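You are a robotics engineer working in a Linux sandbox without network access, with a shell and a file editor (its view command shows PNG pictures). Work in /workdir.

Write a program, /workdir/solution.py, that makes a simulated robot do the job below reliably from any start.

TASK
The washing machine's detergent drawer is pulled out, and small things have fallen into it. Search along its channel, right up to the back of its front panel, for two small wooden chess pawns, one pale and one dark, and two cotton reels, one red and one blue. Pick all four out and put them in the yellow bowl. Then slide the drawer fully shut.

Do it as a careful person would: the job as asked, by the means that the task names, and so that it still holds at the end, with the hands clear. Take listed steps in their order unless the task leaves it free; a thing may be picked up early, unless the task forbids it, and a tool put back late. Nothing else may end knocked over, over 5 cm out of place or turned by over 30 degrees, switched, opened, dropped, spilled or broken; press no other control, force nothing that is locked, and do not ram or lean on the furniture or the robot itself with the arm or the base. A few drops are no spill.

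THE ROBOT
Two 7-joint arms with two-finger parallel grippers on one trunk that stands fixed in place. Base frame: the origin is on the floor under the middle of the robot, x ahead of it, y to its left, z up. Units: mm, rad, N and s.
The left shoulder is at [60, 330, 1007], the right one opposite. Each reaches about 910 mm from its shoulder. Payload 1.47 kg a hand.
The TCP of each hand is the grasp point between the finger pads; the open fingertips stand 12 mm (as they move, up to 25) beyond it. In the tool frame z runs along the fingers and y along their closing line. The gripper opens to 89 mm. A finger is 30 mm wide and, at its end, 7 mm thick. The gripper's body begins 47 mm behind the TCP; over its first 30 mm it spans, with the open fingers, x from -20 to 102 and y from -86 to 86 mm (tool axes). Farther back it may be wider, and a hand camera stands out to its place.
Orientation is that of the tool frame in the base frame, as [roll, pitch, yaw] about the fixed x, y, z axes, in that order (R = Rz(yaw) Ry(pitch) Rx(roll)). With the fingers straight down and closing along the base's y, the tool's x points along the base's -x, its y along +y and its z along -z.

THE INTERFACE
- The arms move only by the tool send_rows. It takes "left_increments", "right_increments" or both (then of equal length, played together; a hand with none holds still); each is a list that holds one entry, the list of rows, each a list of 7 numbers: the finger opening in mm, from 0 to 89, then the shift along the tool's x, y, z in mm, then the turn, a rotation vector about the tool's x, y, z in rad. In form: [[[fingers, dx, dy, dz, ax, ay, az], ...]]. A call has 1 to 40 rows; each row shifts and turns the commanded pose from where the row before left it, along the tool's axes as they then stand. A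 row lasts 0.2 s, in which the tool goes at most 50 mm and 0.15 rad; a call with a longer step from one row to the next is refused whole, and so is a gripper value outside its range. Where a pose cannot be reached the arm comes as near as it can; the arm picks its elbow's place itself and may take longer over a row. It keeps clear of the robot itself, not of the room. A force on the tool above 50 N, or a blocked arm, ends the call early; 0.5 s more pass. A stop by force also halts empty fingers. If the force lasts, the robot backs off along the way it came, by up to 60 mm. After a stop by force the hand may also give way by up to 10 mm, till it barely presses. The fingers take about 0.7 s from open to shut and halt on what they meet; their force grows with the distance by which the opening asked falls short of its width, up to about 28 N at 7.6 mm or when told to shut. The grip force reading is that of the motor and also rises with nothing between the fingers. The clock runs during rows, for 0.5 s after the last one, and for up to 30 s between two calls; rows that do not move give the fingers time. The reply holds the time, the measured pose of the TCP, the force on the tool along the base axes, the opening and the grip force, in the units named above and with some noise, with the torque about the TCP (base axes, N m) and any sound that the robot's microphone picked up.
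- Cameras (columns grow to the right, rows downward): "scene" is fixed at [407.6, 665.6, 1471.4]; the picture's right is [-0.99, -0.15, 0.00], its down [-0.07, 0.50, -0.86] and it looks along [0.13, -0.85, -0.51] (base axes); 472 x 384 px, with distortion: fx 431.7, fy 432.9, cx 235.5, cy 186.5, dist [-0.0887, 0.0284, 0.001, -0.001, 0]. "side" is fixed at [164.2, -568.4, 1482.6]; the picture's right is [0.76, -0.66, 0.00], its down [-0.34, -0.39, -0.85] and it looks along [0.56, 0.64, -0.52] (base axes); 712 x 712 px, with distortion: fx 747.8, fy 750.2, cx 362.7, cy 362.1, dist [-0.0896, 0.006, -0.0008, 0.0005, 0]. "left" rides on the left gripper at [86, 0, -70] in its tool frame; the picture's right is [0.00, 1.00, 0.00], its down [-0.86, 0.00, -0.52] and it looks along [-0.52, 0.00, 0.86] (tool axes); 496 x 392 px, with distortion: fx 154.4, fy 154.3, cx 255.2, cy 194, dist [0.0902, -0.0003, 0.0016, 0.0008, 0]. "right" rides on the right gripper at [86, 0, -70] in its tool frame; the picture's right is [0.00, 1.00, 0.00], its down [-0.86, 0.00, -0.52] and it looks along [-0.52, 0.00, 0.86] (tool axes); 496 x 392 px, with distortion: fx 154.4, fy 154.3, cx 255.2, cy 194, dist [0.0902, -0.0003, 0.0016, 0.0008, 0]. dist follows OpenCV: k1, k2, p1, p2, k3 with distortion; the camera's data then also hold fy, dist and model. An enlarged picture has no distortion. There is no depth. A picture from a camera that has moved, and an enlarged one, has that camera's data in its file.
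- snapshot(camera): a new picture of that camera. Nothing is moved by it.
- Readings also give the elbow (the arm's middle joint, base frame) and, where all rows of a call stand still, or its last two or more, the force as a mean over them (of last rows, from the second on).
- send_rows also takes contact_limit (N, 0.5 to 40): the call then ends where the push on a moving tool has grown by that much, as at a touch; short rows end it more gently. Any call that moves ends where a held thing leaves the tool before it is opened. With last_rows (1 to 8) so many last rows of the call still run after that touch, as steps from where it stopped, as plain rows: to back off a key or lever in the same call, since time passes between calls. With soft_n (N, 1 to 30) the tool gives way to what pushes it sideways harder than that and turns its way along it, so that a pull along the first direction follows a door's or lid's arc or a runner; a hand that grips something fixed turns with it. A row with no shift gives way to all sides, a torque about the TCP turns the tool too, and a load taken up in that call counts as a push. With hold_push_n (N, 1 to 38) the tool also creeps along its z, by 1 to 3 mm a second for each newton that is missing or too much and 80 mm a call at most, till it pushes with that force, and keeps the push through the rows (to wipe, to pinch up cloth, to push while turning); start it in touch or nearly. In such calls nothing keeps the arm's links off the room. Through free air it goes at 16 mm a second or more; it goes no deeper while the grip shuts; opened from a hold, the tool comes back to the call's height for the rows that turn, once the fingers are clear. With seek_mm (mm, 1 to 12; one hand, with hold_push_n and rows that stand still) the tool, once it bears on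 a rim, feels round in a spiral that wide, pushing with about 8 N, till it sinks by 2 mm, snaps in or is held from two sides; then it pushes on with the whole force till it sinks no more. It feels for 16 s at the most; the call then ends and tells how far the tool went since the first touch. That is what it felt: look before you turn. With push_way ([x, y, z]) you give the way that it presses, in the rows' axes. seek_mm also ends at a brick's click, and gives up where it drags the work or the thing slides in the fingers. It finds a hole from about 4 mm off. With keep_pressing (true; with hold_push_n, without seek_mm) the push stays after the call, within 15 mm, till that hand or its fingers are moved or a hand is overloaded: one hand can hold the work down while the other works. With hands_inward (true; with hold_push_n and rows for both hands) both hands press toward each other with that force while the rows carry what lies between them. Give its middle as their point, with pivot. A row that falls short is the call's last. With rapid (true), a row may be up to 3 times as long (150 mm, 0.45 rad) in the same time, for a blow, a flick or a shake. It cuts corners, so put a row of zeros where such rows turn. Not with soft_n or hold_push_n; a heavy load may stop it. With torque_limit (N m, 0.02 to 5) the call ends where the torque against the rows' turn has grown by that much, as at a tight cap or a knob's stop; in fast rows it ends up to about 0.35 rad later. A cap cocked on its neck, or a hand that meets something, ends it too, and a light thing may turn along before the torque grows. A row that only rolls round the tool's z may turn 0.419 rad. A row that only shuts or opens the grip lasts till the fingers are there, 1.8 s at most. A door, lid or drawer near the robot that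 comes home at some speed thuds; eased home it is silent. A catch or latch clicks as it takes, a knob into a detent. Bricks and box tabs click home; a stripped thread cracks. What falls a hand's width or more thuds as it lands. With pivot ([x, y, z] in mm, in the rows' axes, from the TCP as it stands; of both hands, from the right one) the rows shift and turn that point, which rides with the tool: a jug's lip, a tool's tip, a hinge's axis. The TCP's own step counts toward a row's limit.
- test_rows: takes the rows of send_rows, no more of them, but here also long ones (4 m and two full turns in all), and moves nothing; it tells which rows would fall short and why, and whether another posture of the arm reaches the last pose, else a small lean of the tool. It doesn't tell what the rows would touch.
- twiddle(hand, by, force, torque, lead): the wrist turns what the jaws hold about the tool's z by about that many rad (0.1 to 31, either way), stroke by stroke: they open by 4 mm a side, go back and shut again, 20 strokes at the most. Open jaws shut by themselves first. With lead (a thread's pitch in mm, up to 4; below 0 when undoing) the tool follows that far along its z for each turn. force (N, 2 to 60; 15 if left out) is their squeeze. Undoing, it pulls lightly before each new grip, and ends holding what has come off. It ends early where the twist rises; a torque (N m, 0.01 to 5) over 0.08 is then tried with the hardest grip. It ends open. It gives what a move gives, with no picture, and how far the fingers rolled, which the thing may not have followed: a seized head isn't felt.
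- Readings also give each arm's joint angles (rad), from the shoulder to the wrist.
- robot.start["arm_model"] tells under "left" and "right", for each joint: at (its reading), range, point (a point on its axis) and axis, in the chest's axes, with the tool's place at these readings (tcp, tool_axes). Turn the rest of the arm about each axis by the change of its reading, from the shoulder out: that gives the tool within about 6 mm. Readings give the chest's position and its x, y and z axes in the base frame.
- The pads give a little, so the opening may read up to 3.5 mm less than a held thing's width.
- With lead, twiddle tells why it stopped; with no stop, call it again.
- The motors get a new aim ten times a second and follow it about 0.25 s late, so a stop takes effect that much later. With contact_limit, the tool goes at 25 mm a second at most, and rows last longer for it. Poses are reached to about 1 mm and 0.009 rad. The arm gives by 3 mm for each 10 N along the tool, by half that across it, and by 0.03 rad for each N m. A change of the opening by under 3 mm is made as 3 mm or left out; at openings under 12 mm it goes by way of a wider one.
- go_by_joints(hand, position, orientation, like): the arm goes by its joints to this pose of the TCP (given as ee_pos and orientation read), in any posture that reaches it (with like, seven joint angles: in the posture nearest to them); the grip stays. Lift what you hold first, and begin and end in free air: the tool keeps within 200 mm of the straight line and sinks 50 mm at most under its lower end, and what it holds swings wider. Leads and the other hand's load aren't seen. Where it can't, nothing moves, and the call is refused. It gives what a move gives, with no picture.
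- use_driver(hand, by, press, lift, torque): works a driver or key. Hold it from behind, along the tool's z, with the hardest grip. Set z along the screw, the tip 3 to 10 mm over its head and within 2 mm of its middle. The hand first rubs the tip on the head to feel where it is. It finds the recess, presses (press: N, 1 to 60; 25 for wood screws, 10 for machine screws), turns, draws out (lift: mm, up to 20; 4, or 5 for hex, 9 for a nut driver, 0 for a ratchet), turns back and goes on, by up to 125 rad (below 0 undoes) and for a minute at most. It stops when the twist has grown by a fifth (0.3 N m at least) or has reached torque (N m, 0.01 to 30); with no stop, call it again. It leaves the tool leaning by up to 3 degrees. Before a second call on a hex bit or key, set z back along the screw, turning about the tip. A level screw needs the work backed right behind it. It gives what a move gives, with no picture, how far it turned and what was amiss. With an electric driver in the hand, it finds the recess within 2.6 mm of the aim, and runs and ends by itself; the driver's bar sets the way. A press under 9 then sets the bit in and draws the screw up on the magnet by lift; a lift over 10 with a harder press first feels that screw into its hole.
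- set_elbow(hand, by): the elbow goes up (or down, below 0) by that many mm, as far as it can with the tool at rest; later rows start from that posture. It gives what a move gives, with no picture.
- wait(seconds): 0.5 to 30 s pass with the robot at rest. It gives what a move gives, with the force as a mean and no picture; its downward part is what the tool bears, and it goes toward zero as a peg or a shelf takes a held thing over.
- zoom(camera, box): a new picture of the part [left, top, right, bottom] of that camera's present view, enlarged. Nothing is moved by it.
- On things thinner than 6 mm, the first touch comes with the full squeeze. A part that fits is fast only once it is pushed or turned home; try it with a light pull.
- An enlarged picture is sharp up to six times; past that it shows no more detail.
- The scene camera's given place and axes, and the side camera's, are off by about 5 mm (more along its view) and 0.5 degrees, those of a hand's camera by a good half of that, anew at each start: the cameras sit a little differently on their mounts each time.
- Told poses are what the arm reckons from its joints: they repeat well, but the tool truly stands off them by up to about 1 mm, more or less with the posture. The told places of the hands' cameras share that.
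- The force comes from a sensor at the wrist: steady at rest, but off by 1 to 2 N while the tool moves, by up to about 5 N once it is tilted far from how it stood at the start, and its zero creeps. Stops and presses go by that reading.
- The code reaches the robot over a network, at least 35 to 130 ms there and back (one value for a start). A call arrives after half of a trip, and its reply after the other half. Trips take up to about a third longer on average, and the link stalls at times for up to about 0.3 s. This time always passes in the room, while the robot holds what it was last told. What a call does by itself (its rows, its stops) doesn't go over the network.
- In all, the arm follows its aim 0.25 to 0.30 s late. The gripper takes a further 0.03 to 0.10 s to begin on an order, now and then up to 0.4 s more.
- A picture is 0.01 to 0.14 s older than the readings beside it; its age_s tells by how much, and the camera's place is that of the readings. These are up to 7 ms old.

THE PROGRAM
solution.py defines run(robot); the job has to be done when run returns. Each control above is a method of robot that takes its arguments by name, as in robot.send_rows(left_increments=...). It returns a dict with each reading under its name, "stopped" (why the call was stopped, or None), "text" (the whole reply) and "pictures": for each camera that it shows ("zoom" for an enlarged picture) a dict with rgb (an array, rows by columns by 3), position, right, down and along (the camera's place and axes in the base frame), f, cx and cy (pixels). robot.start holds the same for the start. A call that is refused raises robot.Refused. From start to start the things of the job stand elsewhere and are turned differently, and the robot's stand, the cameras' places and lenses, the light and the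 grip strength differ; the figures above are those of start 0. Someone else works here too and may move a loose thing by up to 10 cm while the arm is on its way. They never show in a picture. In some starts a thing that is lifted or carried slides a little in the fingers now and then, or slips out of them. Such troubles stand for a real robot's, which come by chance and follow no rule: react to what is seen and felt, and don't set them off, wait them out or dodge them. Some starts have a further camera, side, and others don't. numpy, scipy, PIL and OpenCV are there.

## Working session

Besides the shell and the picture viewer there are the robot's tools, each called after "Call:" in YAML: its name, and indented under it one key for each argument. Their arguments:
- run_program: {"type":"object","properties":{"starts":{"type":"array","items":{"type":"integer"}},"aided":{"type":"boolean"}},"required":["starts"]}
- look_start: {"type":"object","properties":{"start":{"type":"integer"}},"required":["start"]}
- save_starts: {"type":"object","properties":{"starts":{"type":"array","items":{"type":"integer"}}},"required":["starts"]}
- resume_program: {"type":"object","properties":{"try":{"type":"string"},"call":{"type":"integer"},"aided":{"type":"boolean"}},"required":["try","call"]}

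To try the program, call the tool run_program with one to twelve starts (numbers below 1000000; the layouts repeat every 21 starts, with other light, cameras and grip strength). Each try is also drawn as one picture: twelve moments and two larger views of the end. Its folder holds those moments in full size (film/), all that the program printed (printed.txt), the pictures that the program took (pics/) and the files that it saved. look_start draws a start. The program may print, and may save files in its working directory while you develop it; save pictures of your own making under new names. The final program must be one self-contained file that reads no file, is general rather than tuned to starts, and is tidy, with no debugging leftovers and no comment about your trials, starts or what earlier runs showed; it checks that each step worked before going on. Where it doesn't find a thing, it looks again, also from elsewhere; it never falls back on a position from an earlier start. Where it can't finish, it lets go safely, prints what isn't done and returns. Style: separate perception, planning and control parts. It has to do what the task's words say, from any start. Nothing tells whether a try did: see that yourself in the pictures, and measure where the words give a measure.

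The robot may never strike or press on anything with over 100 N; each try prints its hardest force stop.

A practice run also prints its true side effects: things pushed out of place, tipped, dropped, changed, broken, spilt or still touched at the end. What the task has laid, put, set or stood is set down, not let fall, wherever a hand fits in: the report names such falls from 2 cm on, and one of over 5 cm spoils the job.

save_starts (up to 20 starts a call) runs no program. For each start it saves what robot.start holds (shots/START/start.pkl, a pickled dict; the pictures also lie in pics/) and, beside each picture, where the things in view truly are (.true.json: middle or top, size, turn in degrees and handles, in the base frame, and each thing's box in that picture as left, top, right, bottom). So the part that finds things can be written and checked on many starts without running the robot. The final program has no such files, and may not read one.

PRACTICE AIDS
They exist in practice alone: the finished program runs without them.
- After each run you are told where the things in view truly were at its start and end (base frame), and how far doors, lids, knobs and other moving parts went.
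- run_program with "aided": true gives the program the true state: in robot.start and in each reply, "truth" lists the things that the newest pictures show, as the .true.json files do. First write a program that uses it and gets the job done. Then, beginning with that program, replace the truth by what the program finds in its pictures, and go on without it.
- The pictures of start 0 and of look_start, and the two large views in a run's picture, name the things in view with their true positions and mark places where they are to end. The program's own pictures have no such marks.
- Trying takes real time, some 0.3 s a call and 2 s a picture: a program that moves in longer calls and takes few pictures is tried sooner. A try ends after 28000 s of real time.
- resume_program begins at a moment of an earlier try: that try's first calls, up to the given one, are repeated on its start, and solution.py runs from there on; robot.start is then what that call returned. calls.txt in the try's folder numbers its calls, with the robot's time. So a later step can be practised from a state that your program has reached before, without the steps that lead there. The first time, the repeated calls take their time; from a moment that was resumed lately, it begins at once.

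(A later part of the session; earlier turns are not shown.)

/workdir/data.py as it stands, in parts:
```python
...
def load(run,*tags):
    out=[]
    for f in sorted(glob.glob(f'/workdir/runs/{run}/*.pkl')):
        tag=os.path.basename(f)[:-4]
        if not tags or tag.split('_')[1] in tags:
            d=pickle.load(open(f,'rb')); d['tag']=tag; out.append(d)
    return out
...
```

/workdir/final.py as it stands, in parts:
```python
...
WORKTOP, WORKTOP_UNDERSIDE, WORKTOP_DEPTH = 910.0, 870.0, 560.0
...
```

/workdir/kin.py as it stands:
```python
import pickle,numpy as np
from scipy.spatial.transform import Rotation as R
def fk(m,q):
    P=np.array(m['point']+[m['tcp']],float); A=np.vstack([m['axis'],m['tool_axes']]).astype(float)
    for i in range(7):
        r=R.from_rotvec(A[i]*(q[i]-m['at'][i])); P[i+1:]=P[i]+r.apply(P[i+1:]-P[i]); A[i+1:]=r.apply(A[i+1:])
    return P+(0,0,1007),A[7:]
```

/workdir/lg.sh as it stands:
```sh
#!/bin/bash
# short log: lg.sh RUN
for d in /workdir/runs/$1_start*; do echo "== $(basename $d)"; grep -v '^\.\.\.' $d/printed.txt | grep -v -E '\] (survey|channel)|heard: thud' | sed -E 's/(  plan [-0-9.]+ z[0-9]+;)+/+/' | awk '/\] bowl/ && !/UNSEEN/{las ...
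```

Call:
run_program:
  starts: [28,36]

```text
start 28: the program ran to its end; ended at 276 s after 161 calls; force stops 0; side effects: none; picture: runs/024_start28/film.png
truly, at the start (base frame, mm): chess pawn middle [295.0, 151.0, 780.0], turned -85.0 degrees; cereal bowl middle [677.0, 17.0, 940.0], turned 125.0 degrees; chess pawn middle [291.0, 201.0, 780.0], turned -85.0 degrees; cotton reel middle [338.0, 150.0, 784.0], turned -85.0 degrees; cotton reel middle [333.0, 210.0, 784.0], turned -85.0 degrees; detergent drawer middle [291.0, 178.0, 780.0], slid to 130.0 (shut 0.0, open 130.0); washing machine delay button middle [388.0, -4.0, 752.0], slid to -0.0 (shut 0.0, open 2.0); washing machine speed button middle [394.0, -69.0, 752.0], slid to -0.0 (shut 0.0, open 2.0); washing machine start button middle [400.0, -133.0, 752.0], slid to -0.0 (shut 0.0, open 2.0)
truly, at the end (base frame, mm): chess pawn middle [688.0, -5.0, 937.0], turned -73.0 degrees; cereal bowl middle [677.0, 17.0, 940.0], turned 126.0 degrees; chess pawn middle [660.0, -2.0, 937.0], turned -95.0 degrees; cotton reel middle [692.0, 32.0, 941.0], turned -8.0 degrees; cotton reel middle [661.0, 35.0, 941.0], turned -124.0 degrees; detergent drawer middle [421.0, 190.0, 780.0], slid to -0.0 (shut 0.0, open 130.0); washing machine delay button middle [388.0, -4.0, 752.0], slid to -0.0 (shut 0.0, open 2.0); washing machine speed button middle [394.0, -69.0, 752.0], slid to -0.0 (shut 0.0, open 2.0); laundry capsule middle [485.0, -422.0, 944.0], turned -85.0 degrees; laundry capsule middle [489.0, -472.0, 944.0], turned -85.0 degrees; laundry capsule middle [485.0, -422.0, 924.0], turned -85.0 degrees; laundry capsule tub middle [510.0, -445.0, 952.0], turned -85.0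 degrees; fabric softener bottle middle [620.0, -389.0, 1045.0], turned -95.0 degrees; washing machine start button middle [400.0, -133.0, 752.0], slid to -0.0 (shut 0.0, open 2.0); laundry capsule middle [531.0, -418.0, 924.0], turned -85.0 degrees; laundry capsule middle [535.0, -467.0, 924.0], turned -85.0 degrees
truly, parts that move: detergent drawer slides from 0 (shut) to 130 (open) mm: 130 at the start, -0 to 130 on the way, -0 at the end; washing machine delay button slides from 0 (shut) to 2 (open) mm: -0 at the start, -0 to -0 on the way, -0 at the end; washing machine speed button slides from 0 (shut) to 2 (open) mm: -0 at the start, -0 to -0 on the way, -0 at the end; washing machine start button slides from 0 (shut) to 2 (open) mm: -0 at the start, -0 to -0 on the way, -0 at the end; washer door turns from 0 (shut) to 125 (open) degrees: 0 at the start, 0 to 0 on the way, 0 at the end; washing machine programme dial turns from 0 (shut) to 315 (open) degrees: 0 at the start, 0 to 0 on the way, 0 at the end
...................................................................................................................................................................................................................................................................................................................................................................................................................................................................................................................................................................................................................................................................................................................................................................................................................................................................................................................................................................................................................................................................................................................................................................................................................................................................................................................................................................................................................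................................................................................................................................................................................................................................................................................................................................................................................................................................................................................................................................................................................................................................................................................................................................................................................................................................................................................................................................................................................................................................................................................................................................................................................

start 36: the program ran to its end; ended at 299 s after 194 calls; force stops 0; side effects: none; picture: runs/024_start36/film.png
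truly, at the start (base frame, mm): chess pawn middle [328.0, 139.0, 780.0], turned 161.0 degrees; cereal bowl middle [874.0, 200.0, 940.0], turned -49.0 degrees; chess pawn middle [337.0, 191.0, 780.0], turned -90.0 degrees; cotton reel middle [380.0, 137.0, 784.0], turned -90.0 degrees; cotton reel middle [379.0, 197.0, 784.0], turned -90.0 degrees; detergent drawer middle [335.0, 169.0, 780.0], slid to 130.0 (shut 0.0, open 130.0); washing machine delay button middle [417.0, -21.0, 752.0], slid to -0.0 (shut 0.0, open 2.0); washing machine speed button middle [417.0, -86.0, 752.0], slid to -0.0 (shut 0.0, open 2.0); washing machine start button middle [417.0, -151.0, 752.0], slid to -0.0 (shut 0.0, open 2.0)
truly, at the end (base frame, mm): chess pawn middle [870.0, 174.0, 937.0], turned 175.0 degrees; cereal bowl middle [870.0, 196.0, 940.0], turned -44.0 degrees; chess pawn middle [882.0, 198.0, 927.0], turned -131.0 degrees; cotton reel middle [852.0, 196.0, 941.0], turned -51.0 degrees; cotton reel middle [889.0, 213.0, 944.0], turned -115.0 degrees; detergent drawer middle [465.0, 169.0, 780.0], slid to -0.0 (shut 0.0, open 130.0); washing machine delay button middle [417.0, -21.0, 752.0], slid to -0.0 (shut 0.0, open 2.0); washing machine speed button middle [417.0, -86.0, 752.0], slid to -0.0 (shut 0.0, open 2.0); laundry capsule middle [477.0, -446.0, 944.0], turned -90.0 degrees; laundry capsule middle [478.0, -496.0, 944.0], turned -90.0 degrees; laundry capsule middle [477.0, -446.0, 924.0], turned -90.0 degrees; laundry capsule tub middle [500.0, -471.0, 952.0], turned -90.0 degrees; fabric softener bottle middle [615.0, -425.0, 1045.0], turned -100.0 degrees; washing machine start button middle [417.0, -151.0, 752.0], slid to -0.0 (shut 0.0, open 2.0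); laundry capsule middle [523.0, -446.0, 924.0], turned -90.0 degrees; laundry capsule middle [524.0, -496.0, 924.0], turned -90.0 degrees
truly, parts that move: detergent drawer slides from 0 (shut) to 130 (open) mm: 130 at the start, -0 to 130 on the way, -0 at the end; washing machine delay button slides from 0 (shut) to 2 (open) mm: -0 at the start, -0 to -0 on the way, -0 at the end; washing machine speed button slides from 0 (shut) to 2 (open) mm: -0 at the start, -0 to -0 on the way, -0 at the end; washing machine start button slides from 0 (shut) to 2 (open) mm: -0 at the start, -0 to -0 on the way, -0 at the end; washer door turns from 0 (shut) to 125 (open) degrees: 0 at the start, 0 to 0 on the way, 0 at the end; kitchen tap lever turns from 0 (shut) to 28 (open) degrees: -0 at the start, -0 to -0 on the way, -0 at the end; tap spout turns from 0 (shut) to 85 (open) degrees: 0 at the start, 0 to 0 on the way, 0 at the end; washing machine programme dial turns from 0 (shut) to 315 (open) degrees: 0 at the start, 0 to 0 on the way, 0 at the end
................................................................................................................................................................................................................................................................................................................................................................................................................................................................................................................................................................................................................................................................................................................................................................................................................................................................................................................................................................................................................................................................................................................................................................................................................................................................................................................................................................................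...................................................................................................................................................................................................................................................................................................................................................................................................................................................................................................................................................................................................................................................................................................................................................................................................................................................................................................................................................................................................................................................................................................................................................................................................................
```

```bash
cd /workdir && ./lg.sh 024 | cut -c1-130
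```

```text
== 024_start28
[6]   unwind [-1.3, -0.5, 0.6, 1.7, 0.3, 1.9, 2.5] -> [1.1, -0.4, -0.4, 1.6, -0.2, 2.0, -2.5] 
[37]   unwind [1.0, -0.4, -0.3, 2.1, -0.1, 1.5, -1.9] -> [0.8, -0.4, -0.2, 2.1, -0.1, 1.5, -1.9] 
[41] left drawer [290.9 178.3] 5.2 112.7 cal [-1.2  0.6  0.5  0.2 -0.  -0.3]
[65] pick pale pawn h0 p10 c4.0 w18.0 b11.6 16.7
[81]   set [407, -217, 940] low 1.9 p0.30 h0.33 16.7 [-0.2  0.7  0.6]
[114] pick dark pawn h0 p10 c4.0 w18.0 b11.6 16.7
[129]   set [380, -213, 942] low 3.9 p0.10 h-0.12 16.7 [0.1 0.3 0.4]
[162] pick red reel h-38 p15 c3.0 w30.0 b10.5 29.7
[179]   set [419, -181, 944] low 0.9 p0.40 h0.78 29.7 [-0.4 -0.6  0.2]
[212] pick blue reel h38 p15 c3.0 w30.0 b9.0 29.7
[227]   set [386, -173, 944] low 2.5 p0.20 h-0.12 29.7 [ 0.2 -0.5  0.6]
[234] bowl 27 [399, -193, 910] pale[407,-216,937]t0 dark[382,-210,937]t0 red[418,-180,943]t10 blue[386,-174,941]t0 
[271]   shut gap 0.9 True
Done: both pawns and both reels are in the bowl, and the drawer is shut.
== 024_start36
[6]   unwind [-1.2, -0.5, 0.6, 1.7, 0.3, 1.9, 2.5] -> [1.1, -0.4, -0.4, 1.6, -0.2, 2.0, -2.5] 
[36]   unwind [1.0, -0.3, -0.4, 1.9, -0.1, 1.5, -2.0] -> [1.0, -0.3, -0.4, 1.9, -0.1, 1.5, -2.0] REFUSED
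[40] left drawer [334.8 168.7] 0.3 112.7 cal [-1.5 -1.2  2.6 -1.7 -2.1 -1.5]
[64] pick dark pawn h0 p10 c4.0 w18.0 b10.5 16.8
[82]   set [589, 11, 946] low 5.0 p0.70 h-0.25 16.4 [-0.4  0.4  0.5]
[98]   unwind [0.0, -0.3, 0.4, 1.9, 0.1, 1.5, -2.2] -> [1.0, -0.3, -0.4, 1.9, -0.1, 1.5, -2.0] 
[120] pick pale pawn h0 p0 c4.0 w18.0 b11.7 16.8
[138]   set [556, 5, 944] low 2.9 p0.59 h0.18 16.8 [-0.3  0.6  0.6]
[171] pick blue reel h38 p15 c3.0 w30.0 b10.5 29.7
[187]   set [582, 48, 945] low -0.1 p0.70 h0.19 29.7 [-0.4 -0.2  1. ]
[222] pick red reel h-38 p15 c3.0 w30.0 b9.0 29.7
[242]   set [540, 32, 944] low -1.1 p0.60 h-0.27 29.0 [-0.3 -0.4  0.9]
[260]   unwind [2.3, -1.1, -0.9, 1.8, -0.9, 2.0, -1.3] -> [1.0, -0.3, -0.4, 1.9, -0.1, 1.5, -2.0] 
[250] bowl 27 [565, 28, 910] dark[599,31,927]t101 pale[565,6,937]t0 blue[579,43,951]t24 red[548,28,941]t0 
[293]   shut gap 0.8 True
Done: both pawns and both reels are in the bowl, and the drawer is shut.
```

Call:
save_starts:
  starts: [500003,500004,500005,500006,500007,500008,500009,500010,500011,500012,500013,500014,500015,500016,500017,500018,500019,500020,500021,500023]

```text
shots/500003: start.pkl, pics/000_scene.true.json, pics/000_right.true.json, pics/000_left.true.json, pics/000_side.true.json
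shots/500004: start.pkl, pics/000_scene.true.json, pics/000_right.true.json, pics/000_left.true.json, pics/000_side.true.json
shots/500005: start.pkl, pics/000_scene.true.json, pics/000_right.true.json, pics/000_left.true.json, pics/000_side.true.json
shots/500006: start.pkl, pics/000_scene.true.json, pics/000_right.true.json, pics/000_left.true.json, pics/000_side.true.json
shots/500007: start.pkl, pics/000_scene.true.json, pics/000_right.true.json, pics/000_left.true.json, pics/000_side.true.json
shots/500008: start.pkl, pics/000_scene.true.json, pics/000_right.true.json, pics/000_left.true.json, pics/000_side.true.json
shots/500009: start.pkl, pics/000_scene.true.json, pics/000_right.true.json, pics/000_left.true.json, pics/000_side.true.json
shots/500010: start.pkl, pics/000_scene.true.json, pics/000_right.true.json, pics/000_left.true.json, pics/000_side.true.json
shots/500011: start.pkl, pics/000_scene.true.json, pics/000_right.true.json, pics/000_left.true.json, pics/000_side.true.json
shots/500012: start.pkl, pics/000_scene.true.json, pics/000_right.true.json, pics/000_left.true.json, pics/000_side.true.json
shots/500013: start.pkl, pics/000_scene.true.json, pics/000_right.true.json, pics/000_left.true.json, pics/000_side.true.json
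shots/500014: start.pkl, pics/000_scene.true.json, pics/000_right.true.json, pics/000_left.true.json, pics/000_side.true.json
shots/500015: start.pkl, pics/000_scene.true.json, pics/000_right.true.json, pics/000_left.true.json, pics/000_side.true.json
shots/500016: start.pkl, pics/000_scene.true.json, pics/000_right.true.json, pics/000_left.true.json, pics/000_side.true.json
shots/500017: start.pkl, pics/000_scene.true.json, pics/000_right.true.json, pics/000_left.true.json, pics/000_side.true.json
shots/500018: start.pkl, pics/000_scene.true.json, pics/000_right.true.json, pics/000_left.true.json, pics/000_side.true.json
shots/500019: start.pkl, pics/000_scene.true.json, pics/000_right.true.json, pics/000_left.true.json, pics/000_side.true.json
shots/500020: start.pkl, pics/000_scene.true.json, pics/000_right.true.json, pics/000_left.true.json, pics/000_side.true.json
shots/500021: start.pkl, pics/000_scene.true.json, pics/000_right.true.json, pics/000_left.true.json, pics/000_side.true.json
shots/500023: start.pkl, pics/000_scene.true.json, pics/000_right.true.json, pics/000_left.true.json, pics/000_side.true.json
```

```bash
cd /workdir && python - <<'E'
from kin import *
import glob
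for f in sorted(glob.glob('/workdir/shots/5000*/start.pkl')):
    d=pickle.load(open(f,'rb')); s=int(f.split('/')[-2])
    print(s%21,*[(np.round(d[h+'_ee_pos']).astype(int).tolist(),round(d[h+'_joint angles'][6],1)) for h in('left','right')], [np.round(d['pictures'][h]['rgb'].reshape(-1,3).mean(0)).astype(int).tolist() for h in('left','right')], round(d['pictures']['left']['f']))
E
```

```text
14 ([346, 183, 1191], -2.5) ([373, -119, 1192], -2.5) [[104, 96, 94], [128, 137, 142]] 154
15 ([284, 270, 1267], -2.6) ([318, -37, 1182], -2.2) [[104, 107, 112], [132, 133, 134]] 154
16 ([283, 271, 1200], -2.4) ([389, -47, 1198], -2.4) [[89, 89, 86], [100, 102, 102]] 154
17 ([340, 194, 1245], -2.5) ([352, -172, 1223], -2.4) [[106, 100, 99], [120, 119, 120]] 154
18 ([368, 133, 1189], -2.5) ([343, -189, 1220], -2.4) [[104, 105, 108], [108, 109, 111]] 154
19 ([357, 160, 1218], -2.4) ([364, -144, 1216], -2.5) [[103, 104, 109], [96, 97, 99]] 154
20 ([312, 76, 1238], -2.4) ([351, -173, 1214], -2.4) [[85, 87, 88], [106, 105, 106]] 154
0 ([351, 174, 1256], -2.5) ([361, -152, 1210], -2.4) [[102, 106, 110], [120, 119, 119]] 154
1 ([280, 274, 1199], -2.4) ([392, -15, 1160], -2.4) [[104, 103, 108], [117, 115, 114]] 154
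2 ([343, 189, 1188], -2.4) ([309, -85, 1283], -2.4) [[105, 106, 107], [112, 115, 117]] 154
3 ([306, 244, 1194], -2.4) ([319, -28, 1255], -2.3) [[98, 97, 98], [107, 107, 107]] 154
4 ([277, 277, 1222], -2.4) ([391, -22, 1160], -2.4) [[99, 99, 97], [120, 120, 120]] 154
5 ([282, 271, 1206], -2.5) ([320, -21, 1248], -2.3) [[99, 104, 108], [115, 120, 123]] 154
6 ([373, 119, 1226], -2.5) ([353, -170, 1246], -2.4) [[88, 91, 92], [90, 91, 90]] 154
7 ([294, 259, 1251], -2.4) ([320, -10, 1249], -2.3) [[104, 107, 109], [103, 105, 107]] 154
8 ([372, 122, 1231], -2.5) ([359, -156, 1214], -2.4) [[105, 107, 109], [134, 135, 136]] 154
9 ([346, 184, 1256], -2.6) ([306, -97, 1271], -2.4) [[114, 114, 117], [103, 107, 112]] 154
10 ([353, 168, 1207], -2.4) ([359, -157, 1242], -2.5) [[111, 110, 109], [128, 126, 124]] 154
11 ([376, 111, 1187], -2.5) ([311, -238, 1219], -2.4) [[110, 110, 114], [113, 114, 115]] 154
13 ([307, 91, 1270], -2.4) ([326, -217, 1187], -2.4) [[94, 94, 95], [89, 95, 99]] 154
```

Call:
run_program:
  starts: [43,45,50,34,57,37,38,40,41,52,53,56]

```text
start 43: the program ran to its end; ended at 348 s after 221 calls; force stops 0; side effects: none; picture: runs/026_start43/film.png
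truly, at the start (base frame, mm): chess pawn middle [336.0, 112.0, 780.0], turned -91.0 degrees; cereal bowl middle [855.0, 100.0, 940.0], turned 142.0 degrees; chess pawn middle [335.0, 185.0, 780.0], turned 112.0 degrees; cotton reel middle [378.0, 106.0, 784.0], turned -91.0 degrees; cotton reel middle [379.0, 166.0, 784.0], turned -91.0 degrees; detergent drawer middle [335.0, 139.0, 780.0], slid to 130.0 (shut 0.0, open 130.0); washing machine delay button middle [412.0, -52.0, 752.0], slid to -0.0 (shut 0.0, open 2.0); washing machine speed button middle [411.0, -117.0, 752.0], slid to -0.0 (shut 0.0, open 2.0); washing machine start button middle [410.0, -182.0, 752.0], slid to -0.0 (shut 0.0, open 2.0)
truly, at the end (base frame, mm): chess pawn middle [872.0, 77.0, 941.0], turned -112.0 degrees; cereal bowl middle [851.0, 96.0, 940.0], turned 145.0 degrees; chess pawn middle [844.0, 73.0, 939.0], turned 114.0 degrees; cotton reel middle [870.0, 108.0, 941.0], turned -84.0 degrees; cotton reel middle [840.0, 115.0, 941.0], turned -125.0 degrees; detergent drawer middle [465.0, 137.0, 780.0], slid to -0.0 (shut 0.0, open 130.0); washing machine delay button middle [412.0, -52.0, 752.0], slid to -0.0 (shut 0.0, open 2.0); washing machine speed button middle [411.0, -117.0, 752.0], slid to -0.0 (shut 0.0, open 2.0); laundry capsule middle [464.0, -478.0, 944.0], turned -91.0 degrees; laundry capsule middle [464.0, -528.0, 944.0], turned -91.0 degrees; laundry capsule middle [464.0, -478.0, 924.0], turned -91.0 degrees; fabric softener bottle middle [602.0, -460.0, 1045.0], turned -101.0 degrees; laundry capsule tub middle [487.0, -503.0, 952.0], turned -91.0 degrees; washing machine start button middle [410.0, -182.0, 752.0], slid to -0.0 (shut 0.0, open 2.0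); laundry capsule middle [510.0, -479.0, 924.0], turned -91.0 degrees; laundry capsule middle [510.0, -529.0, 924.0], turned -91.0 degrees
truly, parts that move: detergent drawer slides from 0 (shut) to 130 (open) mm: 130 at the start, -0 to 130 on the way, -0 at the end; washing machine delay button slides from 0 (shut) to 2 (open) mm: -0 at the start, -0 to -0 on the way, -0 at the end; washing machine speed button slides from 0 (shut) to 2 (open) mm: -0 at the start, -0 to -0 on the way, -0 at the end; washing machine start button slides from 0 (shut) to 2 (open) mm: -0 at the start, -0 to -0 on the way, -0 at the end; washer door turns from 0 (shut) to 125 (open) degrees: 0 at the start, 0 to 0 on the way, 0 at the end; washing machine programme dial turns from 0 (shut) to 315 (open) degrees: 0 at the start, 0 to 0 on the way, 0 at the end; kitchen tap lever turns from 0 (shut) to 28 (open) degrees: -0 at the start, -0 to -0 on the way, -0 at the end
.....................................................................................................................................................................................................................................................................................................................................................................................................................................................................................................................................................................................................................................................................................................................................................................................................................................................................................................................................................................................................................................................................................................................................................................................................................................................................................................................................................................................................................................................................................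..............................................................................................................................................................................................................................................................................................................................................................................................................................................................................................................................................................................................................................................................................................................................................................................................................................................................................................................................................................................................................................................................................................................

start 45: the program ran to its end; ended at 354 s after 178 calls; force stops 0; side effects: none; picture: runs/026_start45/film.png
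truly, at the start (base frame, mm): chess pawn middle [256.0, 81.0, 780.0], turned -92.0 degrees; cereal bowl middle [569.0, -51.0, 940.0], turned 136.0 degrees; chess pawn middle [246.0, 150.0, 780.0], turned -27.0 degrees; cotton reel middle [299.0, 74.0, 784.0], turned -92.0 degrees; cotton reel middle [312.0, 141.0, 784.0], turned 172.0 degrees; detergent drawer middle [256.0, 108.0, 780.0], slid to 130.0 (shut 0.0, open 130.0)
truly, at the end (base frame, mm): chess pawn middle [571.0, -75.0, 937.0], turned -85.0 degrees; cereal bowl middle [569.0, -51.0, 940.0], turned 136.0 degrees; chess pawn middle [549.0, -62.0, 939.0], turned -49.0 degrees; cotton reel middle [581.0, -47.0, 941.0], turned -21.0 degrees; cotton reel middle [555.0, -31.0, 942.0], turned 134.0 degrees; detergent drawer middle [386.0, 103.0, 780.0], slid to -0.0 (shut 0.0, open 130.0); washing machine delay button middle [329.0, -85.0, 752.0], slid to -0.0 (shut 0.0, open 2.0); fabric softener bottle middle [508.0, -498.0, 1045.0], turned -102.0 degrees; laundry capsule middle [370.0, -512.0, 944.0], turned -92.0 degrees; washing machine speed button middle [326.0, -150.0, 752.0], slid to -0.0 (shut 0.0, open 2.0); laundry capsule middle [370.0, -512.0, 924.0], turned -92.0 degrees; laundry capsule tub middle [392.0, -538.0, 952.0], turned -92.0 degrees; laundry capsule middle [368.0, -562.0, 944.0], turned -92.0 degrees; cookery book middle [571.0, -510.0, 1035.0], turned -92.0 degrees; laundry capsule middle [416.0, -514.0, 924.0], turned -92.0 degrees; laundry capsule middle [414.0, -564.0, 924.0], turned -92.0 degrees
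truly, parts that move: detergent drawer slides from 0 (shut) to 130 (open) mm: 130 at the start, -0 to 130 on the way, -0 at the end; washing machine delay button slides from 0 (shut) to 2 (open) mm: -0 at the start, -0 to -0 on the way, -0 at the end; washing machine speed button slides from 0 (shut) to 2 (open) mm: -0 at the start, -0 to -0 on the way, -0 at the end; washing machine start button slides from 0 (shut) to 2 (open) mm: -0 at the start, -0 to -0 on the way, -0 at the end; washer door turns from 0 (shut) to 125 (open) degrees: 0 at the start, 0 to 0 on the way, 0 at the end; washing machine programme dial turns from 0 (shut) to 315 (open) degrees: 0 at the start, 0 to 0 on the way, 0 at the end
..................................................................................................................................................................................................................................................................................................................................................................................................................................................................................................................................................................................................................................................................................................................................................................................................................................................................................................................................................................................................................................................................................................................................................................................................................................................................................................................................................................................................................................................................................................................................................................................................................................................................................................................................................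.................................................................................................................................................................................................................................................................................................................................................................................................................................................................................................................................................................................................................................................................................................................................................................................................................................................

start 50: the program ran to its end; ended at 354 s after 226 calls; force stops 0; side effects: none; picture: runs/026_start50/film.png
truly, at the start (base frame, mm): chess pawn middle [410.0, -41.0, 780.0], turned 26.0 degrees; cereal bowl middle [829.0, 23.0, 940.0], turned -167.0 degrees; chess pawn middle [420.0, 52.0, 780.0], turned 163.0 degrees; cotton reel middle [468.0, -28.0, 784.0], turned -94.0 degrees; cotton reel middle [472.0, 32.0, 784.0], turned -94.0 degrees; detergent drawer middle [426.0, 7.0, 780.0], slid to 130.0 (shut 0.0, open 130.0)
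truly, at the end (base frame, mm): chess pawn middle [839.0, -2.0, 940.0], turned 42.0 degrees; cereal bowl middle [829.0, 23.0, 940.0], turned -167.0 degrees; chess pawn middle [812.0, 27.0, 927.0], turned -120.0 degrees; cotton reel middle [852.0, 28.0, 941.0], turned -77.0 degrees; cotton reel middle [826.0, 43.0, 941.0], turned -121.0 degrees; detergent drawer middle [556.0, -1.0, 780.0], slid to -0.0 (shut 0.0, open 130.0); washing machine delay button middle [493.0, -188.0, 752.0], slid to -0.0 (shut 0.0, open 2.0); washing machine speed button middle [489.0, -252.0, 752.0], slid to -0.0 (shut 0.0, open 2.0); washing machine start button middle [485.0, -317.0, 752.0], slid to -0.0 (shut 0.0, open 2.0)
truly, parts that move: detergent drawer slides from 0 (shut) to 130 (open) mm: 130 at the start, -0 to 130 on the way, -0 at the end; washing machine delay button slides from 0 (shut) to 2 (open) mm: -0 at the start, -0 to -0 on the way, -0 at the end; washing machine speed button slides from 0 (shut) to 2 (open) mm: -0 at the start, -0 to -0 on the way, -0 at the end; washing machine start button slides from 0 (shut) to 2 (open) mm: -0 at the start, -0 to -0 on the way, -0 at the end; washing machine programme dial turns from 0 (shut) to 315 (open) degrees: 0 at the start, 0 to 0 on the way, 0 at the end; washer door turns from 0 (shut) to 125 (open) degrees: 0 at the start, 0 to 0 on the way, 0 at the end; kitchen tap lever turns from 0 (shut) to 28 (open) degrees: -0 at the start, -0 to -0 on the way, -0 at the end; tap spout turns from 0 (shut) to 85 (open) degrees: 0 at the start, 0 to 0 on the way, 0 at the end
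................................................................................................................................................................................................................................................................................................................................................................................................................................................................................................................................................................................................................................................................................................................................................................................................................................................................................................................................................................................................................................................................................................................................................................................................................................................................................................................................................................................................................................................................................................................................................................................................................................................................................................................................................................................................................................................................................................................................................................................................................................................................................................................................................................................................................................................................................................................................................................................................................................................................................................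...................................................................................................

start 34: the program ran to its end; ended at 270 s after 143 calls; force stops 0; side effects: none; picture: runs/026_start34/film.png
truly, at the start (base frame, mm): chess pawn middle [333.0, -70.0, 780.0], turned -86.0 degrees; cereal bowl middle [618.0, -175.0, 940.0], turned -124.0 degrees; chess pawn middle [341.0, -1.0, 780.0], turned 13.0 degrees; cotton reel middle [376.0, -72.0, 784.0], turned -86.0 degrees; cotton reel middle [388.0, -17.0, 784.0], turned -68.0 degrees; detergent drawer middle [330.0, -43.0, 780.0], slid to 130.0 (shut 0.0, open 130.0)
truly, at the end (base frame, mm): chess pawn middle [624.0, -198.0, 937.0], turned -143.0 degrees; cereal bowl middle [617.0, -175.0, 940.0], turned -124.0 degrees; chess pawn middle [599.0, -192.0, 937.0], turned 65.0 degrees; cotton reel middle [595.0, -164.0, 945.0], turned -55.0 degrees; cotton reel middle [623.0, -158.0, 941.0], turned -70.0 degrees; detergent drawer middle [460.0, -34.0, 780.0], slid to -0.0 (shut 0.0, open 130.0); washing machine delay button middle [422.0, -227.0, 752.0], slid to -0.0 (shut 0.0, open 2.0); washing machine speed button middle [427.0, -292.0, 752.0], slid to -0.0 (shut 0.0, open 2.0); washing machine start button middle [431.0, -357.0, 752.0], slid to -0.0 (shut 0.0, open 2.0)
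truly, parts that move: detergent drawer slides from 0 (shut) to 130 (open) mm: 130 at the start, -0 to 130 on the way, -0 at the end; washing machine delay button slides from 0 (shut) to 2 (open) mm: -0 at the start, -0 to -0 on the way, -0 at the end; washing machine speed button slides from 0 (shut) to 2 (open) mm: -0 at the start, -0 to -0 on the way, -0 at the end; washing machine start button slides from 0 (shut) to 2 (open) mm: -0 at the start, -0 to -0 on the way, -0 at the end; washing machine programme dial turns from 0 (shut) to 315 (open) degrees: 0 at the start, 0 to 0 on the way, 0 at the end; washer door turns from 0 (shut) to 125 (open) degrees: 0 at the start, 0 to 0 on the way, 0 at the end
..................................................................................................................................................................................................................................................................................................................................................................................................................................................................................................................................................................................................................................................................................................................................................................................................................................................................................................................................................................................................................................................................................................................................................................................................................................................................................................................................................................................................................................................................................................................................................................................................................................................................................................................................................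.................................................................................................................................................................................................................................................................................................................................................................................................................................................................................................................................................................................................................................................................................................................................................................................................................................................

start 57: the program ran to its end; ended at 296 s after 191 calls; force stops 0; side effects: none; picture: runs/026_start57/film.png
truly, at the start (base frame, mm): chess pawn middle [328.0, 139.0, 780.0], turned 161.0 degrees; cereal bowl middle [874.0, 200.0, 940.0], turned -49.0 degrees; chess pawn middle [337.0, 191.0, 780.0], turned -90.0 degrees; cotton reel middle [380.0, 137.0, 784.0], turned -90.0 degrees; cotton reel middle [379.0, 197.0, 784.0], turned -90.0 degrees; detergent drawer middle [335.0, 169.0, 780.0], slid to 130.0 (shut 0.0, open 130.0)
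truly, at the end (base frame, mm): chess pawn middle [868.0, 175.0, 937.0], turned -165.0 degrees; cereal bowl middle [872.0, 200.0, 940.0], turned -47.0 degrees; chess pawn middle [893.0, 186.0, 940.0], turned -104.0 degrees; cotton reel middle [860.0, 203.0, 941.0], turned -66.0 degrees; cotton reel middle [886.0, 219.0, 941.0], turned -156.0 degrees; detergent drawer middle [465.0, 169.0, 780.0], slid to -0.0 (shut 0.0, open 130.0); washing machine delay button middle [417.0, -21.0, 752.0], slid to -0.0 (shut 0.0, open 2.0); washing machine speed button middle [417.0, -86.0, 752.0], slid to -0.0 (shut 0.0, open 2.0); laundry capsule middle [477.0, -446.0, 944.0], turned -90.0 degrees; laundry capsule middle [478.0, -496.0, 944.0], turned -90.0 degrees; laundry capsule middle [477.0, -446.0, 924.0], turned -90.0 degrees; laundry capsule tub middle [500.0, -471.0, 952.0], turned -90.0 degrees; fabric softener bottle middle [615.0, -425.0, 1045.0], turned -100.0 degrees; laundry capsule middle [478.0, -496.0, 924.0], turned -90.0 degrees; washing machine start button middle [417.0, -151.0, 752.0], slid to -0.0 (shut 0.0, open 2.0); laundry capsule middle [523.0, -446.0, 924.0], turned -90.0 degrees
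truly, parts that move: detergent drawer slides from 0 (shut) to 130 (open) mm: 130 at the start, -0 to 130 on the way, -0 at the end; washing machine delay button slides from 0 (shut) to 2 (open) mm: -0 at the start, -0 to -0 on the way, -0 at the end; washing machine speed button slides from 0 (shut) to 2 (open) mm: -0 at the start, -0 to -0 on the way, -0 at the end; washing machine start button slides from 0 (shut) to 2 (open) mm: -0 at the start, -0 to -0 on the way, -0 at the end; washer door turns from 0 (shut) to 125 (open) degrees: 0 at the start, 0 to 0 on the way, 0 at the end; kitchen tap lever turns from 0 (shut) to 28 (open) degrees: -0 at the start, -0 to -0 on the way, -0 at the end; tap spout turns from 0 (shut) to 85 (open) degrees: 0 at the start, 0 to 0 on the way, 0 at the end; washing machine programme dial turns from 0 (shut) to 315 (open) degrees: 0 at the start, 0 to 0 on the way, 0 at the end
............................................................................................................................................................................................................................................................................................................................................................................................................................................................................................................................................................................................................................................................................................................................................................................................................................................................................................................................................................................................................................................................................................................................................................................................................................................................................................................................................................................................................................................................................................................................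.......................................................................................................................................................................................................................................................................................................................................................................................................................................................................................................................................................................................................................................................................................................................................................................................................................................................................................................................................................................................................................................................................

start 37: the program ran to its end; ended at 315 s after 204 calls; force stops 0; side effects: none; picture: runs/026_start37/film.png
truly, at the start (base frame, mm): chess pawn middle [345.0, 116.0, 780.0], turned -84.0 degrees; cereal bowl middle [856.0, 76.0, 940.0], turned -173.0 degrees; chess pawn middle [339.0, 165.0, 780.0], turned -84.0 degrees; cotton reel middle [388.0, 116.0, 784.0], turned -84.0 degrees; cotton reel middle [381.0, 175.0, 784.0], turned -84.0 degrees; detergent drawer middle [341.0, 143.0, 780.0], slid to 130.0 (shut 0.0, open 130.0); washing machine delay button middle [441.0, -38.0, 752.0], slid to -0.0 (shut 0.0, open 2.0); washing machine speed button middle [448.0, -102.0, 752.0], slid to -0.0 (shut 0.0, open 2.0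); washing machine start button middle [455.0, -167.0, 752.0], slid to -0.0 (shut 0.0, open 2.0); washing machine programme dial middle [461.0, -279.0, 776.0], turned to 0.0 degrees (shut 0.0, open 315.0)
truly, at the end (base frame, mm): chess pawn middle [872.0, 57.0, 940.0], turned -117.0 degrees; cereal bowl middle [855.0, 77.0, 940.0], turned -175.0 degrees; chess pawn middle [850.0, 62.0, 937.0], turned -115.0 degrees; cotton reel middle [875.0, 88.0, 941.0], turned -85.0 degrees; cotton reel middle [844.0, 89.0, 941.0], turned -133.0 degrees; detergent drawer middle [470.0, 157.0, 780.0], slid to -0.0 (shut 0.0, open 130.0); washing machine delay button middle [441.0, -38.0, 752.0], slid to -0.0 (shut 0.0, open 2.0); washing machine speed button middle [448.0, -102.0, 752.0], slid to -0.0 (shut 0.0, open 2.0); washing machine start button middle [455.0, -167.0, 752.0], slid to -0.0 (shut 0.0, open 2.0); laundry capsule middle [546.0, -453.0, 944.0], turned -84.0 degrees; laundry capsule middle [551.0, -503.0, 944.0], turned -84.0 degrees; laundry capsule middle [546.0, -453.0, 924.0], turned -84.0 degrees
truly, parts that move: detergent drawer slides from 0 (shut) to 130 (open) mm: 130 at the start, -0 to 130 on the way, -0 at the end; washing machine delay button slides from 0 (shut) to 2 (open) mm: -0 at the start, -0 to -0 on the way, -0 at the end; washing machine speed button slides from 0 (shut) to 2 (open) mm: -0 at the start, -0 to -0 on the way, -0 at the end; washing machine start button slides from 0 (shut) to 2 (open) mm: -0 at the start, -0 to -0 on the way, -0 at the end; washing machine programme dial turns from 0 (shut) to 315 (open) degrees: 0 at the start, 0 to 0 on the way, 0 at the end; washer door turns from 0 (shut) to 125 (open) degrees: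 0 at the start, 0 to 0 on the way, 0 at the end; kitchen tap lever turns from 0 (shut) to 28 (open) degrees: -0 at the start, -0 to -0 on the way, -0 at the end
..............................................................................................................................................................................................................................................................................................................................................................................................................................................................................................................................................................................................................................................................................................................................................................................................................................................................................................................................................................................................................................................................................................................................................................................................................................................................................................................................................................................................................................................................................................................................................................................................................................................................................................................................................................................................................................................................................................................................................................................................................................................................................................................................................................................................................................................................................................................................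.....................................................................................................................................................................................................................................................................

start 38: the program ran to its end; ended at 289 s after 183 calls; force stops 0; side effects: none; picture: runs/026_start38/film.png
truly, at the start (base frame, mm): chess pawn middle [258.0, -26.0, 780.0], turned -87.0 degrees; cereal bowl middle [780.0, 58.0, 940.0], turned -145.0 degrees; chess pawn middle [255.0, 24.0, 780.0], turned -87.0 degrees; cotton reel middle [301.0, -28.0, 784.0], turned -87.0 degrees; cotton reel middle [297.0, 32.0, 784.0], turned -87.0 degrees; detergent drawer middle [255.0, 1.0, 780.0], slid to 130.0 (shut 0.0, open 130.0)
truly, at the end (base frame, mm): chess pawn middle [768.0, 37.0, 937.0], turned -91.0 degrees; cereal bowl middle [780.0, 58.0, 940.0], turned -145.0 degrees; chess pawn middle [796.0, 40.0, 939.0], turned -86.0 degrees; cotton reel middle [800.0, 70.0, 941.0], turned -94.0 degrees; cotton reel middle [764.0, 73.0, 941.0], turned -153.0 degrees; detergent drawer middle [385.0, 9.0, 780.0], slid to -0.0 (shut 0.0, open 130.0); washing machine delay button middle [346.0, -184.0, 752.0], slid to -0.0 (shut 0.0, open 2.0); fabric softener bottle middle [566.0, -577.0, 1045.0], turned -97.0 degrees; laundry capsule middle [429.0, -605.0, 944.0], turned -87.0 degrees; laundry capsule middle [429.0, -605.0, 924.0], turned -87.0 degrees
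truly, parts that move: detergent drawer slides from 0 (shut) to 130 (open) mm: 130 at the start, -0 to 130 on the way, -0 at the end; washing machine delay button slides from 0 (shut) to 2 (open) mm: -0 at the start, -0 to -0 on the way, -0 at the end; washing machine speed button slides from 0 (shut) to 2 (open) mm: -0 at the start, -0 to -0 on the way, -0 at the end; washing machine start button slides from 0 (shut) to 2 (open) mm: -0 at the start, -0 to -0 on the way, -0 at the end; washer door turns from 0 (shut) to 125 (open) degrees: 0 at the start, 0 to 0 on the way, 0 at the end; kitchen tap lever turns from 0 (shut) to 28 (open) degrees: -0 at the start, -0 to -0 on the way, -0 at the end; tap spout turns from 0 (shut) to 85 (open) degrees: 0 at the start, 0 to 0 on the way, 0 at the end; washing machine programme dial turns from 0 (shut) to 315 (open) degrees: 0 at the start, 0 to 0 on the way, 0 at the end
............................................................................................................................................................................................................................................................................................................................................................................................................................................................................................................................................................................................................................................................................................................................................................................................................................................................................................................................................................................................................................................................................................................................................................................................................................................................................................................................................................................................................................................................................................................................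.......................................................................................................................................................................................................................................................................................................................................................................................................................................................................................................................................................................................................................................................................................................................................................................................................................................................................................................................................................................................................................................................................

start 40: the program ran to its end; ended at 511 s after 247 calls; force stops 0; side effects: none; picture: runs/026_start40/film.png
truly, at the start (base frame, mm): chess pawn middle [291.0, -13.0, 780.0], turned -86.0 degrees; cereal bowl middle [642.0, -129.0, 940.0], turned -57.0 degrees; chess pawn middle [275.0, 57.0, 780.0], turned 56.0 degrees; cotton reel middle [335.0, -15.0, 784.0], turned -86.0 degrees; cotton reel middle [330.0, 45.0, 784.0], turned -86.0 degrees; detergent drawer middle [288.0, 14.0, 780.0], slid to 130.0 (shut 0.0, open 130.0); washing machine delay button middle [383.0, -169.0, 752.0], slid to -0.0 (shut 0.0, open 2.0); washing machine speed button middle [388.0, -234.0, 752.0], slid to -0.0 (shut 0.0, open 2.0)
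truly, at the end (base frame, mm): chess pawn middle [652.0, -150.0, 937.0], turned -142.0 degrees; cereal bowl middle [642.0, -129.0, 940.0], turned -57.0 degrees; chess pawn middle [625.0, -145.0, 937.0], turned 45.0 degrees; cotton reel middle [625.0, -117.0, 941.0], turned -90.0 degrees; cotton reel middle [654.0, -109.0, 941.0], turned -172.0 degrees; detergent drawer middle [418.0, 24.0, 780.0], slid to -0.0 (shut 0.0, open 130.0); washing machine delay button middle [383.0, -169.0, 752.0], slid to -0.0 (shut 0.0, open 2.0); washing machine speed button middle [388.0, -234.0, 752.0], slid to -0.0 (shut 0.0, open 2.0); washing machine start button middle [393.0, -299.0, 752.0], slid to -0.0 (shut 0.0, open 2.0)
truly, parts that move: detergent drawer slides from 0 (shut) to 130 (open) mm: 130 at the start, -0 to 130 on the way, -0 at the end; washing machine delay button slides from 0 (shut) to 2 (open) mm: -0 at the start, -0 to -0 on the way, -0 at the end; washing machine speed button slides from 0 (shut) to 2 (open) mm: -0 at the start, -0 to -0 on the way, -0 at the end; washing machine start button slides from 0 (shut) to 2 (open) mm: -0 at the start, -0 to -0 on the way, -0 at the end; washing machine programme dial turns from 0 (shut) to 315 (open) degrees: 0 at the start, 0 to 0 on the way, 0 at the end; washer door turns from 0 (shut) to 125 (open) degrees: 0 at the start, 0 to 0 on the way, 0 at the end
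................................................................................................................................................................................................................................................................................................................................................................................................................................................................................................................................................................................................................................................................................................................................................................................................................................................................................................................................................................................................................................................................................................................................................................................................................................................................................................................................................................................................................................................................................................................................................................................................................................................................................................................................................................................................................................................................................................................................................................................................................................................................................................................................................................................................................................................................................................................................................................................................................................................................................................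...................................................................................................

start 41: the program ran to its end; ended at 285 s after 185 calls; force stops 0; side effects: none; picture: runs/026_start41/film.png
truly, at the start (base frame, mm): chess pawn middle [423.0, -69.0, 780.0], turned -126.0 degrees; cereal bowl middle [768.0, -18.0, 940.0], turned 83.0 degrees; chess pawn middle [433.0, -16.0, 780.0], turned -87.0 degrees; cotton reel middle [479.0, -69.0, 784.0], turned -87.0 degrees; cotton reel middle [476.0, -9.0, 784.0], turned -87.0 degrees; detergent drawer middle [433.0, -39.0, 780.0], slid to 130.0 (shut 0.0, open 130.0)
truly, at the end (base frame, mm): chess pawn middle [758.0, -40.0, 937.0], turned -116.0 degrees; cereal bowl middle [768.0, -18.0, 940.0], turned 83.0 degrees; chess pawn middle [784.0, -37.0, 937.0], turned -35.0 degrees; cotton reel middle [751.0, -7.0, 941.0], turned -53.0 degrees; cotton reel middle [783.0, -1.0, 944.0], turned -96.0 degrees; detergent drawer middle [563.0, -31.0, 780.0], slid to -0.0 (shut 0.0, open 130.0); washing machine delay button middle [524.0, -224.0, 752.0], slid to -0.0 (shut 0.0, open 2.0); washing machine speed button middle [528.0, -289.0, 752.0], slid to -0.0 (shut 0.0, open 2.0); washing machine start button middle [532.0, -354.0, 752.0], slid to -0.0 (shut 0.0, open 2.0)
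truly, parts that move: detergent drawer slides from 0 (shut) to 130 (open) mm: 130 at the start, -0 to 130 on the way, -0 at the end; washing machine delay button slides from 0 (shut) to 2 (open) mm: -0 at the start, -0 to -0 on the way, -0 at the end; washing machine speed button slides from 0 (shut) to 2 (open) mm: -0 at the start, -0 to -0 on the way, -0 at the end; washing machine programme dial turns from 0 (shut) to 315 (open) degrees: 0 at the start, 0 to 0 on the way, 0 at the end; washer door turns from 0 (shut) to 125 (open) degrees: 0 at the start, 0 to 0 on the way, 0 at the end; kitchen tap lever turns from 0 (shut) to 28 (open) degrees: -0 at the start, -0 to -0 on the way, -0 at the end; washing machine start button slides from 0 (shut) to 2 (open) mm: -0 at the start, -0 to -0 on the way, -0 at the end
.................................................................................................................................................................................................................................................................................................................................................................................................................................................................................................................................................................................................................................................................................................................................................................................................................................................................................................................................................................................................................................................................................................................................................................................................................................................................................................................................................................................................................................................................................................................................................................................................................................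..................................................................................................................................................................................................................................................................................................................................................................................................................................................................................................................................................................................................................................................................................................................................................................................................................................................................................................................................................................

start 52: the program ran to its end; ended at 286 s after 187 calls; force stops 0; side effects: none; picture: runs/026_start52/film.png
truly, at the start (base frame, mm): chess pawn middle [451.0, 9.0, 780.0], turned -48.0 degrees; cereal bowl middle [789.0, 73.0, 940.0], turned -166.0 degrees; chess pawn middle [401.0, 45.0, 780.0], turned 94.0 degrees; cotton reel middle [487.0, 34.0, 784.0], turned -48.0 degrees; cotton reel middle [447.0, 79.0, 784.0], turned -48.0 degrees; detergent drawer middle [432.0, 29.0, 780.0], slid to 130.0 (shut 0.0, open 130.0)
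truly, at the end (base frame, mm): chess pawn middle [801.0, 52.0, 937.0], turned -114.0 degrees; cereal bowl middle [789.0, 73.0, 940.0], turned -166.0 degrees; chess pawn middle [772.0, 57.0, 939.0], turned 94.0 degrees; cotton reel middle [808.0, 87.0, 941.0], turned -83.0 degrees; cotton reel middle [775.0, 88.0, 941.0], turned -125.0 degrees; detergent drawer middle [529.0, 115.0, 780.0], slid to -0.0 (shut 0.0, open 130.0); washing machine delay button middle [618.0, -60.0, 752.0], slid to -0.0 (shut 0.0, open 2.0); washing machine speed button middle [661.0, -109.0, 752.0], slid to -0.0 (shut 0.0, open 2.0); washing machine start button middle [704.0, -157.0, 752.0], slid to -0.0 (shut 0.0, open 2.0)
truly, parts that move: detergent drawer slides from 0 (shut) to 130 (open) mm: 130 at the start, -0 to 130 on the way, -0 at the end; washing machine delay button slides from 0 (shut) to 2 (open) mm: -0 at the start, -0 to -0 on the way, -0 at the end; washing machine speed button slides from 0 (shut) to 2 (open) mm: -0 at the start, -0 to -0 on the way, -0 at the end; washing machine start button slides from 0 (shut) to 2 (open) mm: -0 at the start, -0 to -0 on the way, -0 at the end; washer door turns from 0 (shut) to 125 (open) degrees: 0 at the start, 0 to 0 on the way, 0 at the end; washing machine programme dial turns from 0 (shut) to 315 (open) degrees: 0 at the start, 0 to 0 on the way, 0 at the end
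................................................................................................................................................................................................................................................................................................................................................................................................................................................................................................................................................................................................................................................................................................................................................................................................................................................................................................................................................................................................................................................................................................................................................................................................................................................................................................................................................................................................................................................................................................................................................................................................................................................................................................................................................................................................................................................................................................................................................................................................................................................................................................................................................................................................................................................................................................................................................................................................................................................................................................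...................................................................................................

start 53: the program ran to its end; ended at 315 s after 163 calls; force stops 1, the hardest at 50 N; side effects: none; picture: runs/026_start53/film.png
truly, at the start (base frame, mm): chess pawn middle [354.0, -110.0, 780.0], turned -16.0 degrees; cereal bowl middle [657.0, -94.0, 940.0], turned -69.0 degrees; chess pawn middle [370.0, -40.0, 780.0], turned -93.0 degrees; cotton reel middle [423.0, -89.0, 784.0], turned 17.0 degrees; cotton reel middle [413.0, -38.0, 784.0], turned -93.0 degrees; detergent drawer middle [367.0, -63.0, 780.0], slid to 130.0 (shut 0.0, open 130.0)
truly, at the end (base frame, mm): chess pawn middle [645.0, -116.0, 939.0], turned 2.0 degrees; cereal bowl middle [657.0, -94.0, 940.0], turned -69.0 degrees; chess pawn middle [670.0, -115.0, 937.0], turned -138.0 degrees; cotton reel middle [667.0, -80.0, 941.0], turned 48.0 degrees; cotton reel middle [636.0, -82.0, 942.0], turned -122.0 degrees; detergent drawer middle [497.0, -69.0, 780.0], slid to -0.0 (shut 0.0, open 130.0); washing machine delay button middle [438.0, -257.0, 752.0], slid to -0.0 (shut 0.0, open 2.0); washing machine speed button middle [434.0, -322.0, 752.0], slid to -0.0 (shut 0.0, open 2.0); washing machine start button middle [431.0, -387.0, 752.0], slid to -0.0 (shut 0.0, open 2.0)
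truly, parts that move: detergent drawer slides from 0 (shut) to 130 (open) mm: 130 at the start, -0 to 130 on the way, -0 at the end; washing machine delay button slides from 0 (shut) to 2 (open) mm: -0 at the start, -0 to -0 on the way, -0 at the end; washing machine speed button slides from 0 (shut) to 2 (open) mm: -0 at the start, -0 to -0 on the way, -0 at the end; washing machine start button slides from 0 (shut) to 2 (open) mm: -0 at the start, -0 to -0 on the way, -0 at the end; washing machine programme dial turns from 0 (shut) to 315 (open) degrees: 0 at the start, 0 to 0 on the way, 0 at the end; washer door turns from 0 (shut) to 125 (open) degrees: 0 at the start, 0 to 0 on the way, 0 at the end; kitchen tap lever turns from 0 (shut) to 28 (open) degrees: -0 at the start, -0 to -0 on the way, -0 at the end
.................................................................................................................................................................................................................................................................................................................................................................................................................................................................................................................................................................................................................................................................................................................................................................................................................................................................................................................................................................................................................................................................................................................................................................................................................................................................................................................................................................................................................................................................................................................................................................................................................................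..................................................................................................................................................................................................................................................................................................................................................................................................................................................................................................................................................................................................................................................................................................................................................................................................................................................................................................................................................................

start 56: the program ran to its end; ended at 556 s after 265 calls; force stops 0; side effects: none; picture: runs/026_start56/film.png
truly, at the start (base frame, mm): chess pawn middle [281.0, 17.0, 780.0], turned 72.0 degrees; cereal bowl middle [615.0, -105.0, 940.0], turned 15.0 degrees; chess pawn middle [294.0, 104.0, 780.0], turned 59.0 degrees; cotton reel middle [337.0, 32.0, 784.0], turned -91.0 degrees; cotton reel middle [338.0, 92.0, 784.0], turned -91.0 degrees; detergent drawer middle [294.0, 65.0, 780.0], slid to 130.0 (shut 0.0, open 130.0)
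truly, at the end (base frame, mm): chess pawn middle [595.0, -125.0, 937.0], turned 98.0 degrees; cereal bowl middle [607.0, -102.0, 940.0], turned 14.0 degrees; chess pawn middle [623.0, -121.0, 940.0], turned 58.0 degrees; cotton reel middle [618.0, -81.0, 941.0], turned -98.0 degrees; cotton reel middle [589.0, -101.0, 942.0], turned -87.0 degrees; detergent drawer middle [424.0, 62.0, 780.0], slid to -0.0 (shut 0.0, open 130.0); washing machine delay button middle [370.0, -127.0, 752.0], slid to -0.0 (shut 0.0, open 2.0); washing machine speed button middle [369.0, -192.0, 752.0], slid to -0.0 (shut 0.0, open 2.0); washing machine start button middle [367.0, -257.0, 752.0], slid to -0.0 (shut 0.0, open 2.0)
truly, parts that move: detergent drawer slides from 0 (shut) to 130 (open) mm: 130 at the start, -0 to 130 on the way, -0 at the end; washing machine delay button slides from 0 (shut) to 2 (open) mm: -0 at the start, -0 to -0 on the way, -0 at the end; washing machine speed button slides from 0 (shut) to 2 (open) mm: -0 at the start, -0 to -0 on the way, -0 at the end; washing machine start button slides from 0 (shut) to 2 (open) mm: -0 at the start, -0 to -0 on the way, -0 at the end; washing machine programme dial turns from 0 (shut) to 315 (open) degrees: 0 at the start, 0 to 0 on the way, 0 at the end; washer door turns from 0 (shut) to 125 (open) degrees: 0 at the start, 0 to 0 on the way, 0 at the end
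................................................................................................................................................................................................................................................................................................................................................................................................................................................................................................................................................................................................................................................................................................................................................................................................................................................................................................................................................................................................................................................................................................................................................................................................................................................................................................................................................................................................................................................................................................................................................................................................................................................................................................................................................................................................................................................................................................................................................................................................................................................................................................................................................................................................................................................................................................................................................................................................................................................................................................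...................................................................................................
```

```bash
cd /workdir && cat > odd.sh <<'E'
#!/bin/bash
# only the unusual lines: odd.sh RUN
/workdir/lg.sh $1 | grep -E '==|NOT|BLOCK|block|FAIL|slip|UNSEEN|WORKTOP|STOP|Stopped|CRASH|JOG|low (1[5-9]|[2-9][0-9])' | sed -E 's/^\[[0-9]+\] JOG/JOG/' | uniq -c | sed -E 's/^ +1 //' | cut -c1-140
E
chmod +x odd.sh; ./odd.sh 025
```

```text
== 025_start*grep: /workdir/runs/025_start*/printed.txt: No such file or directory
```

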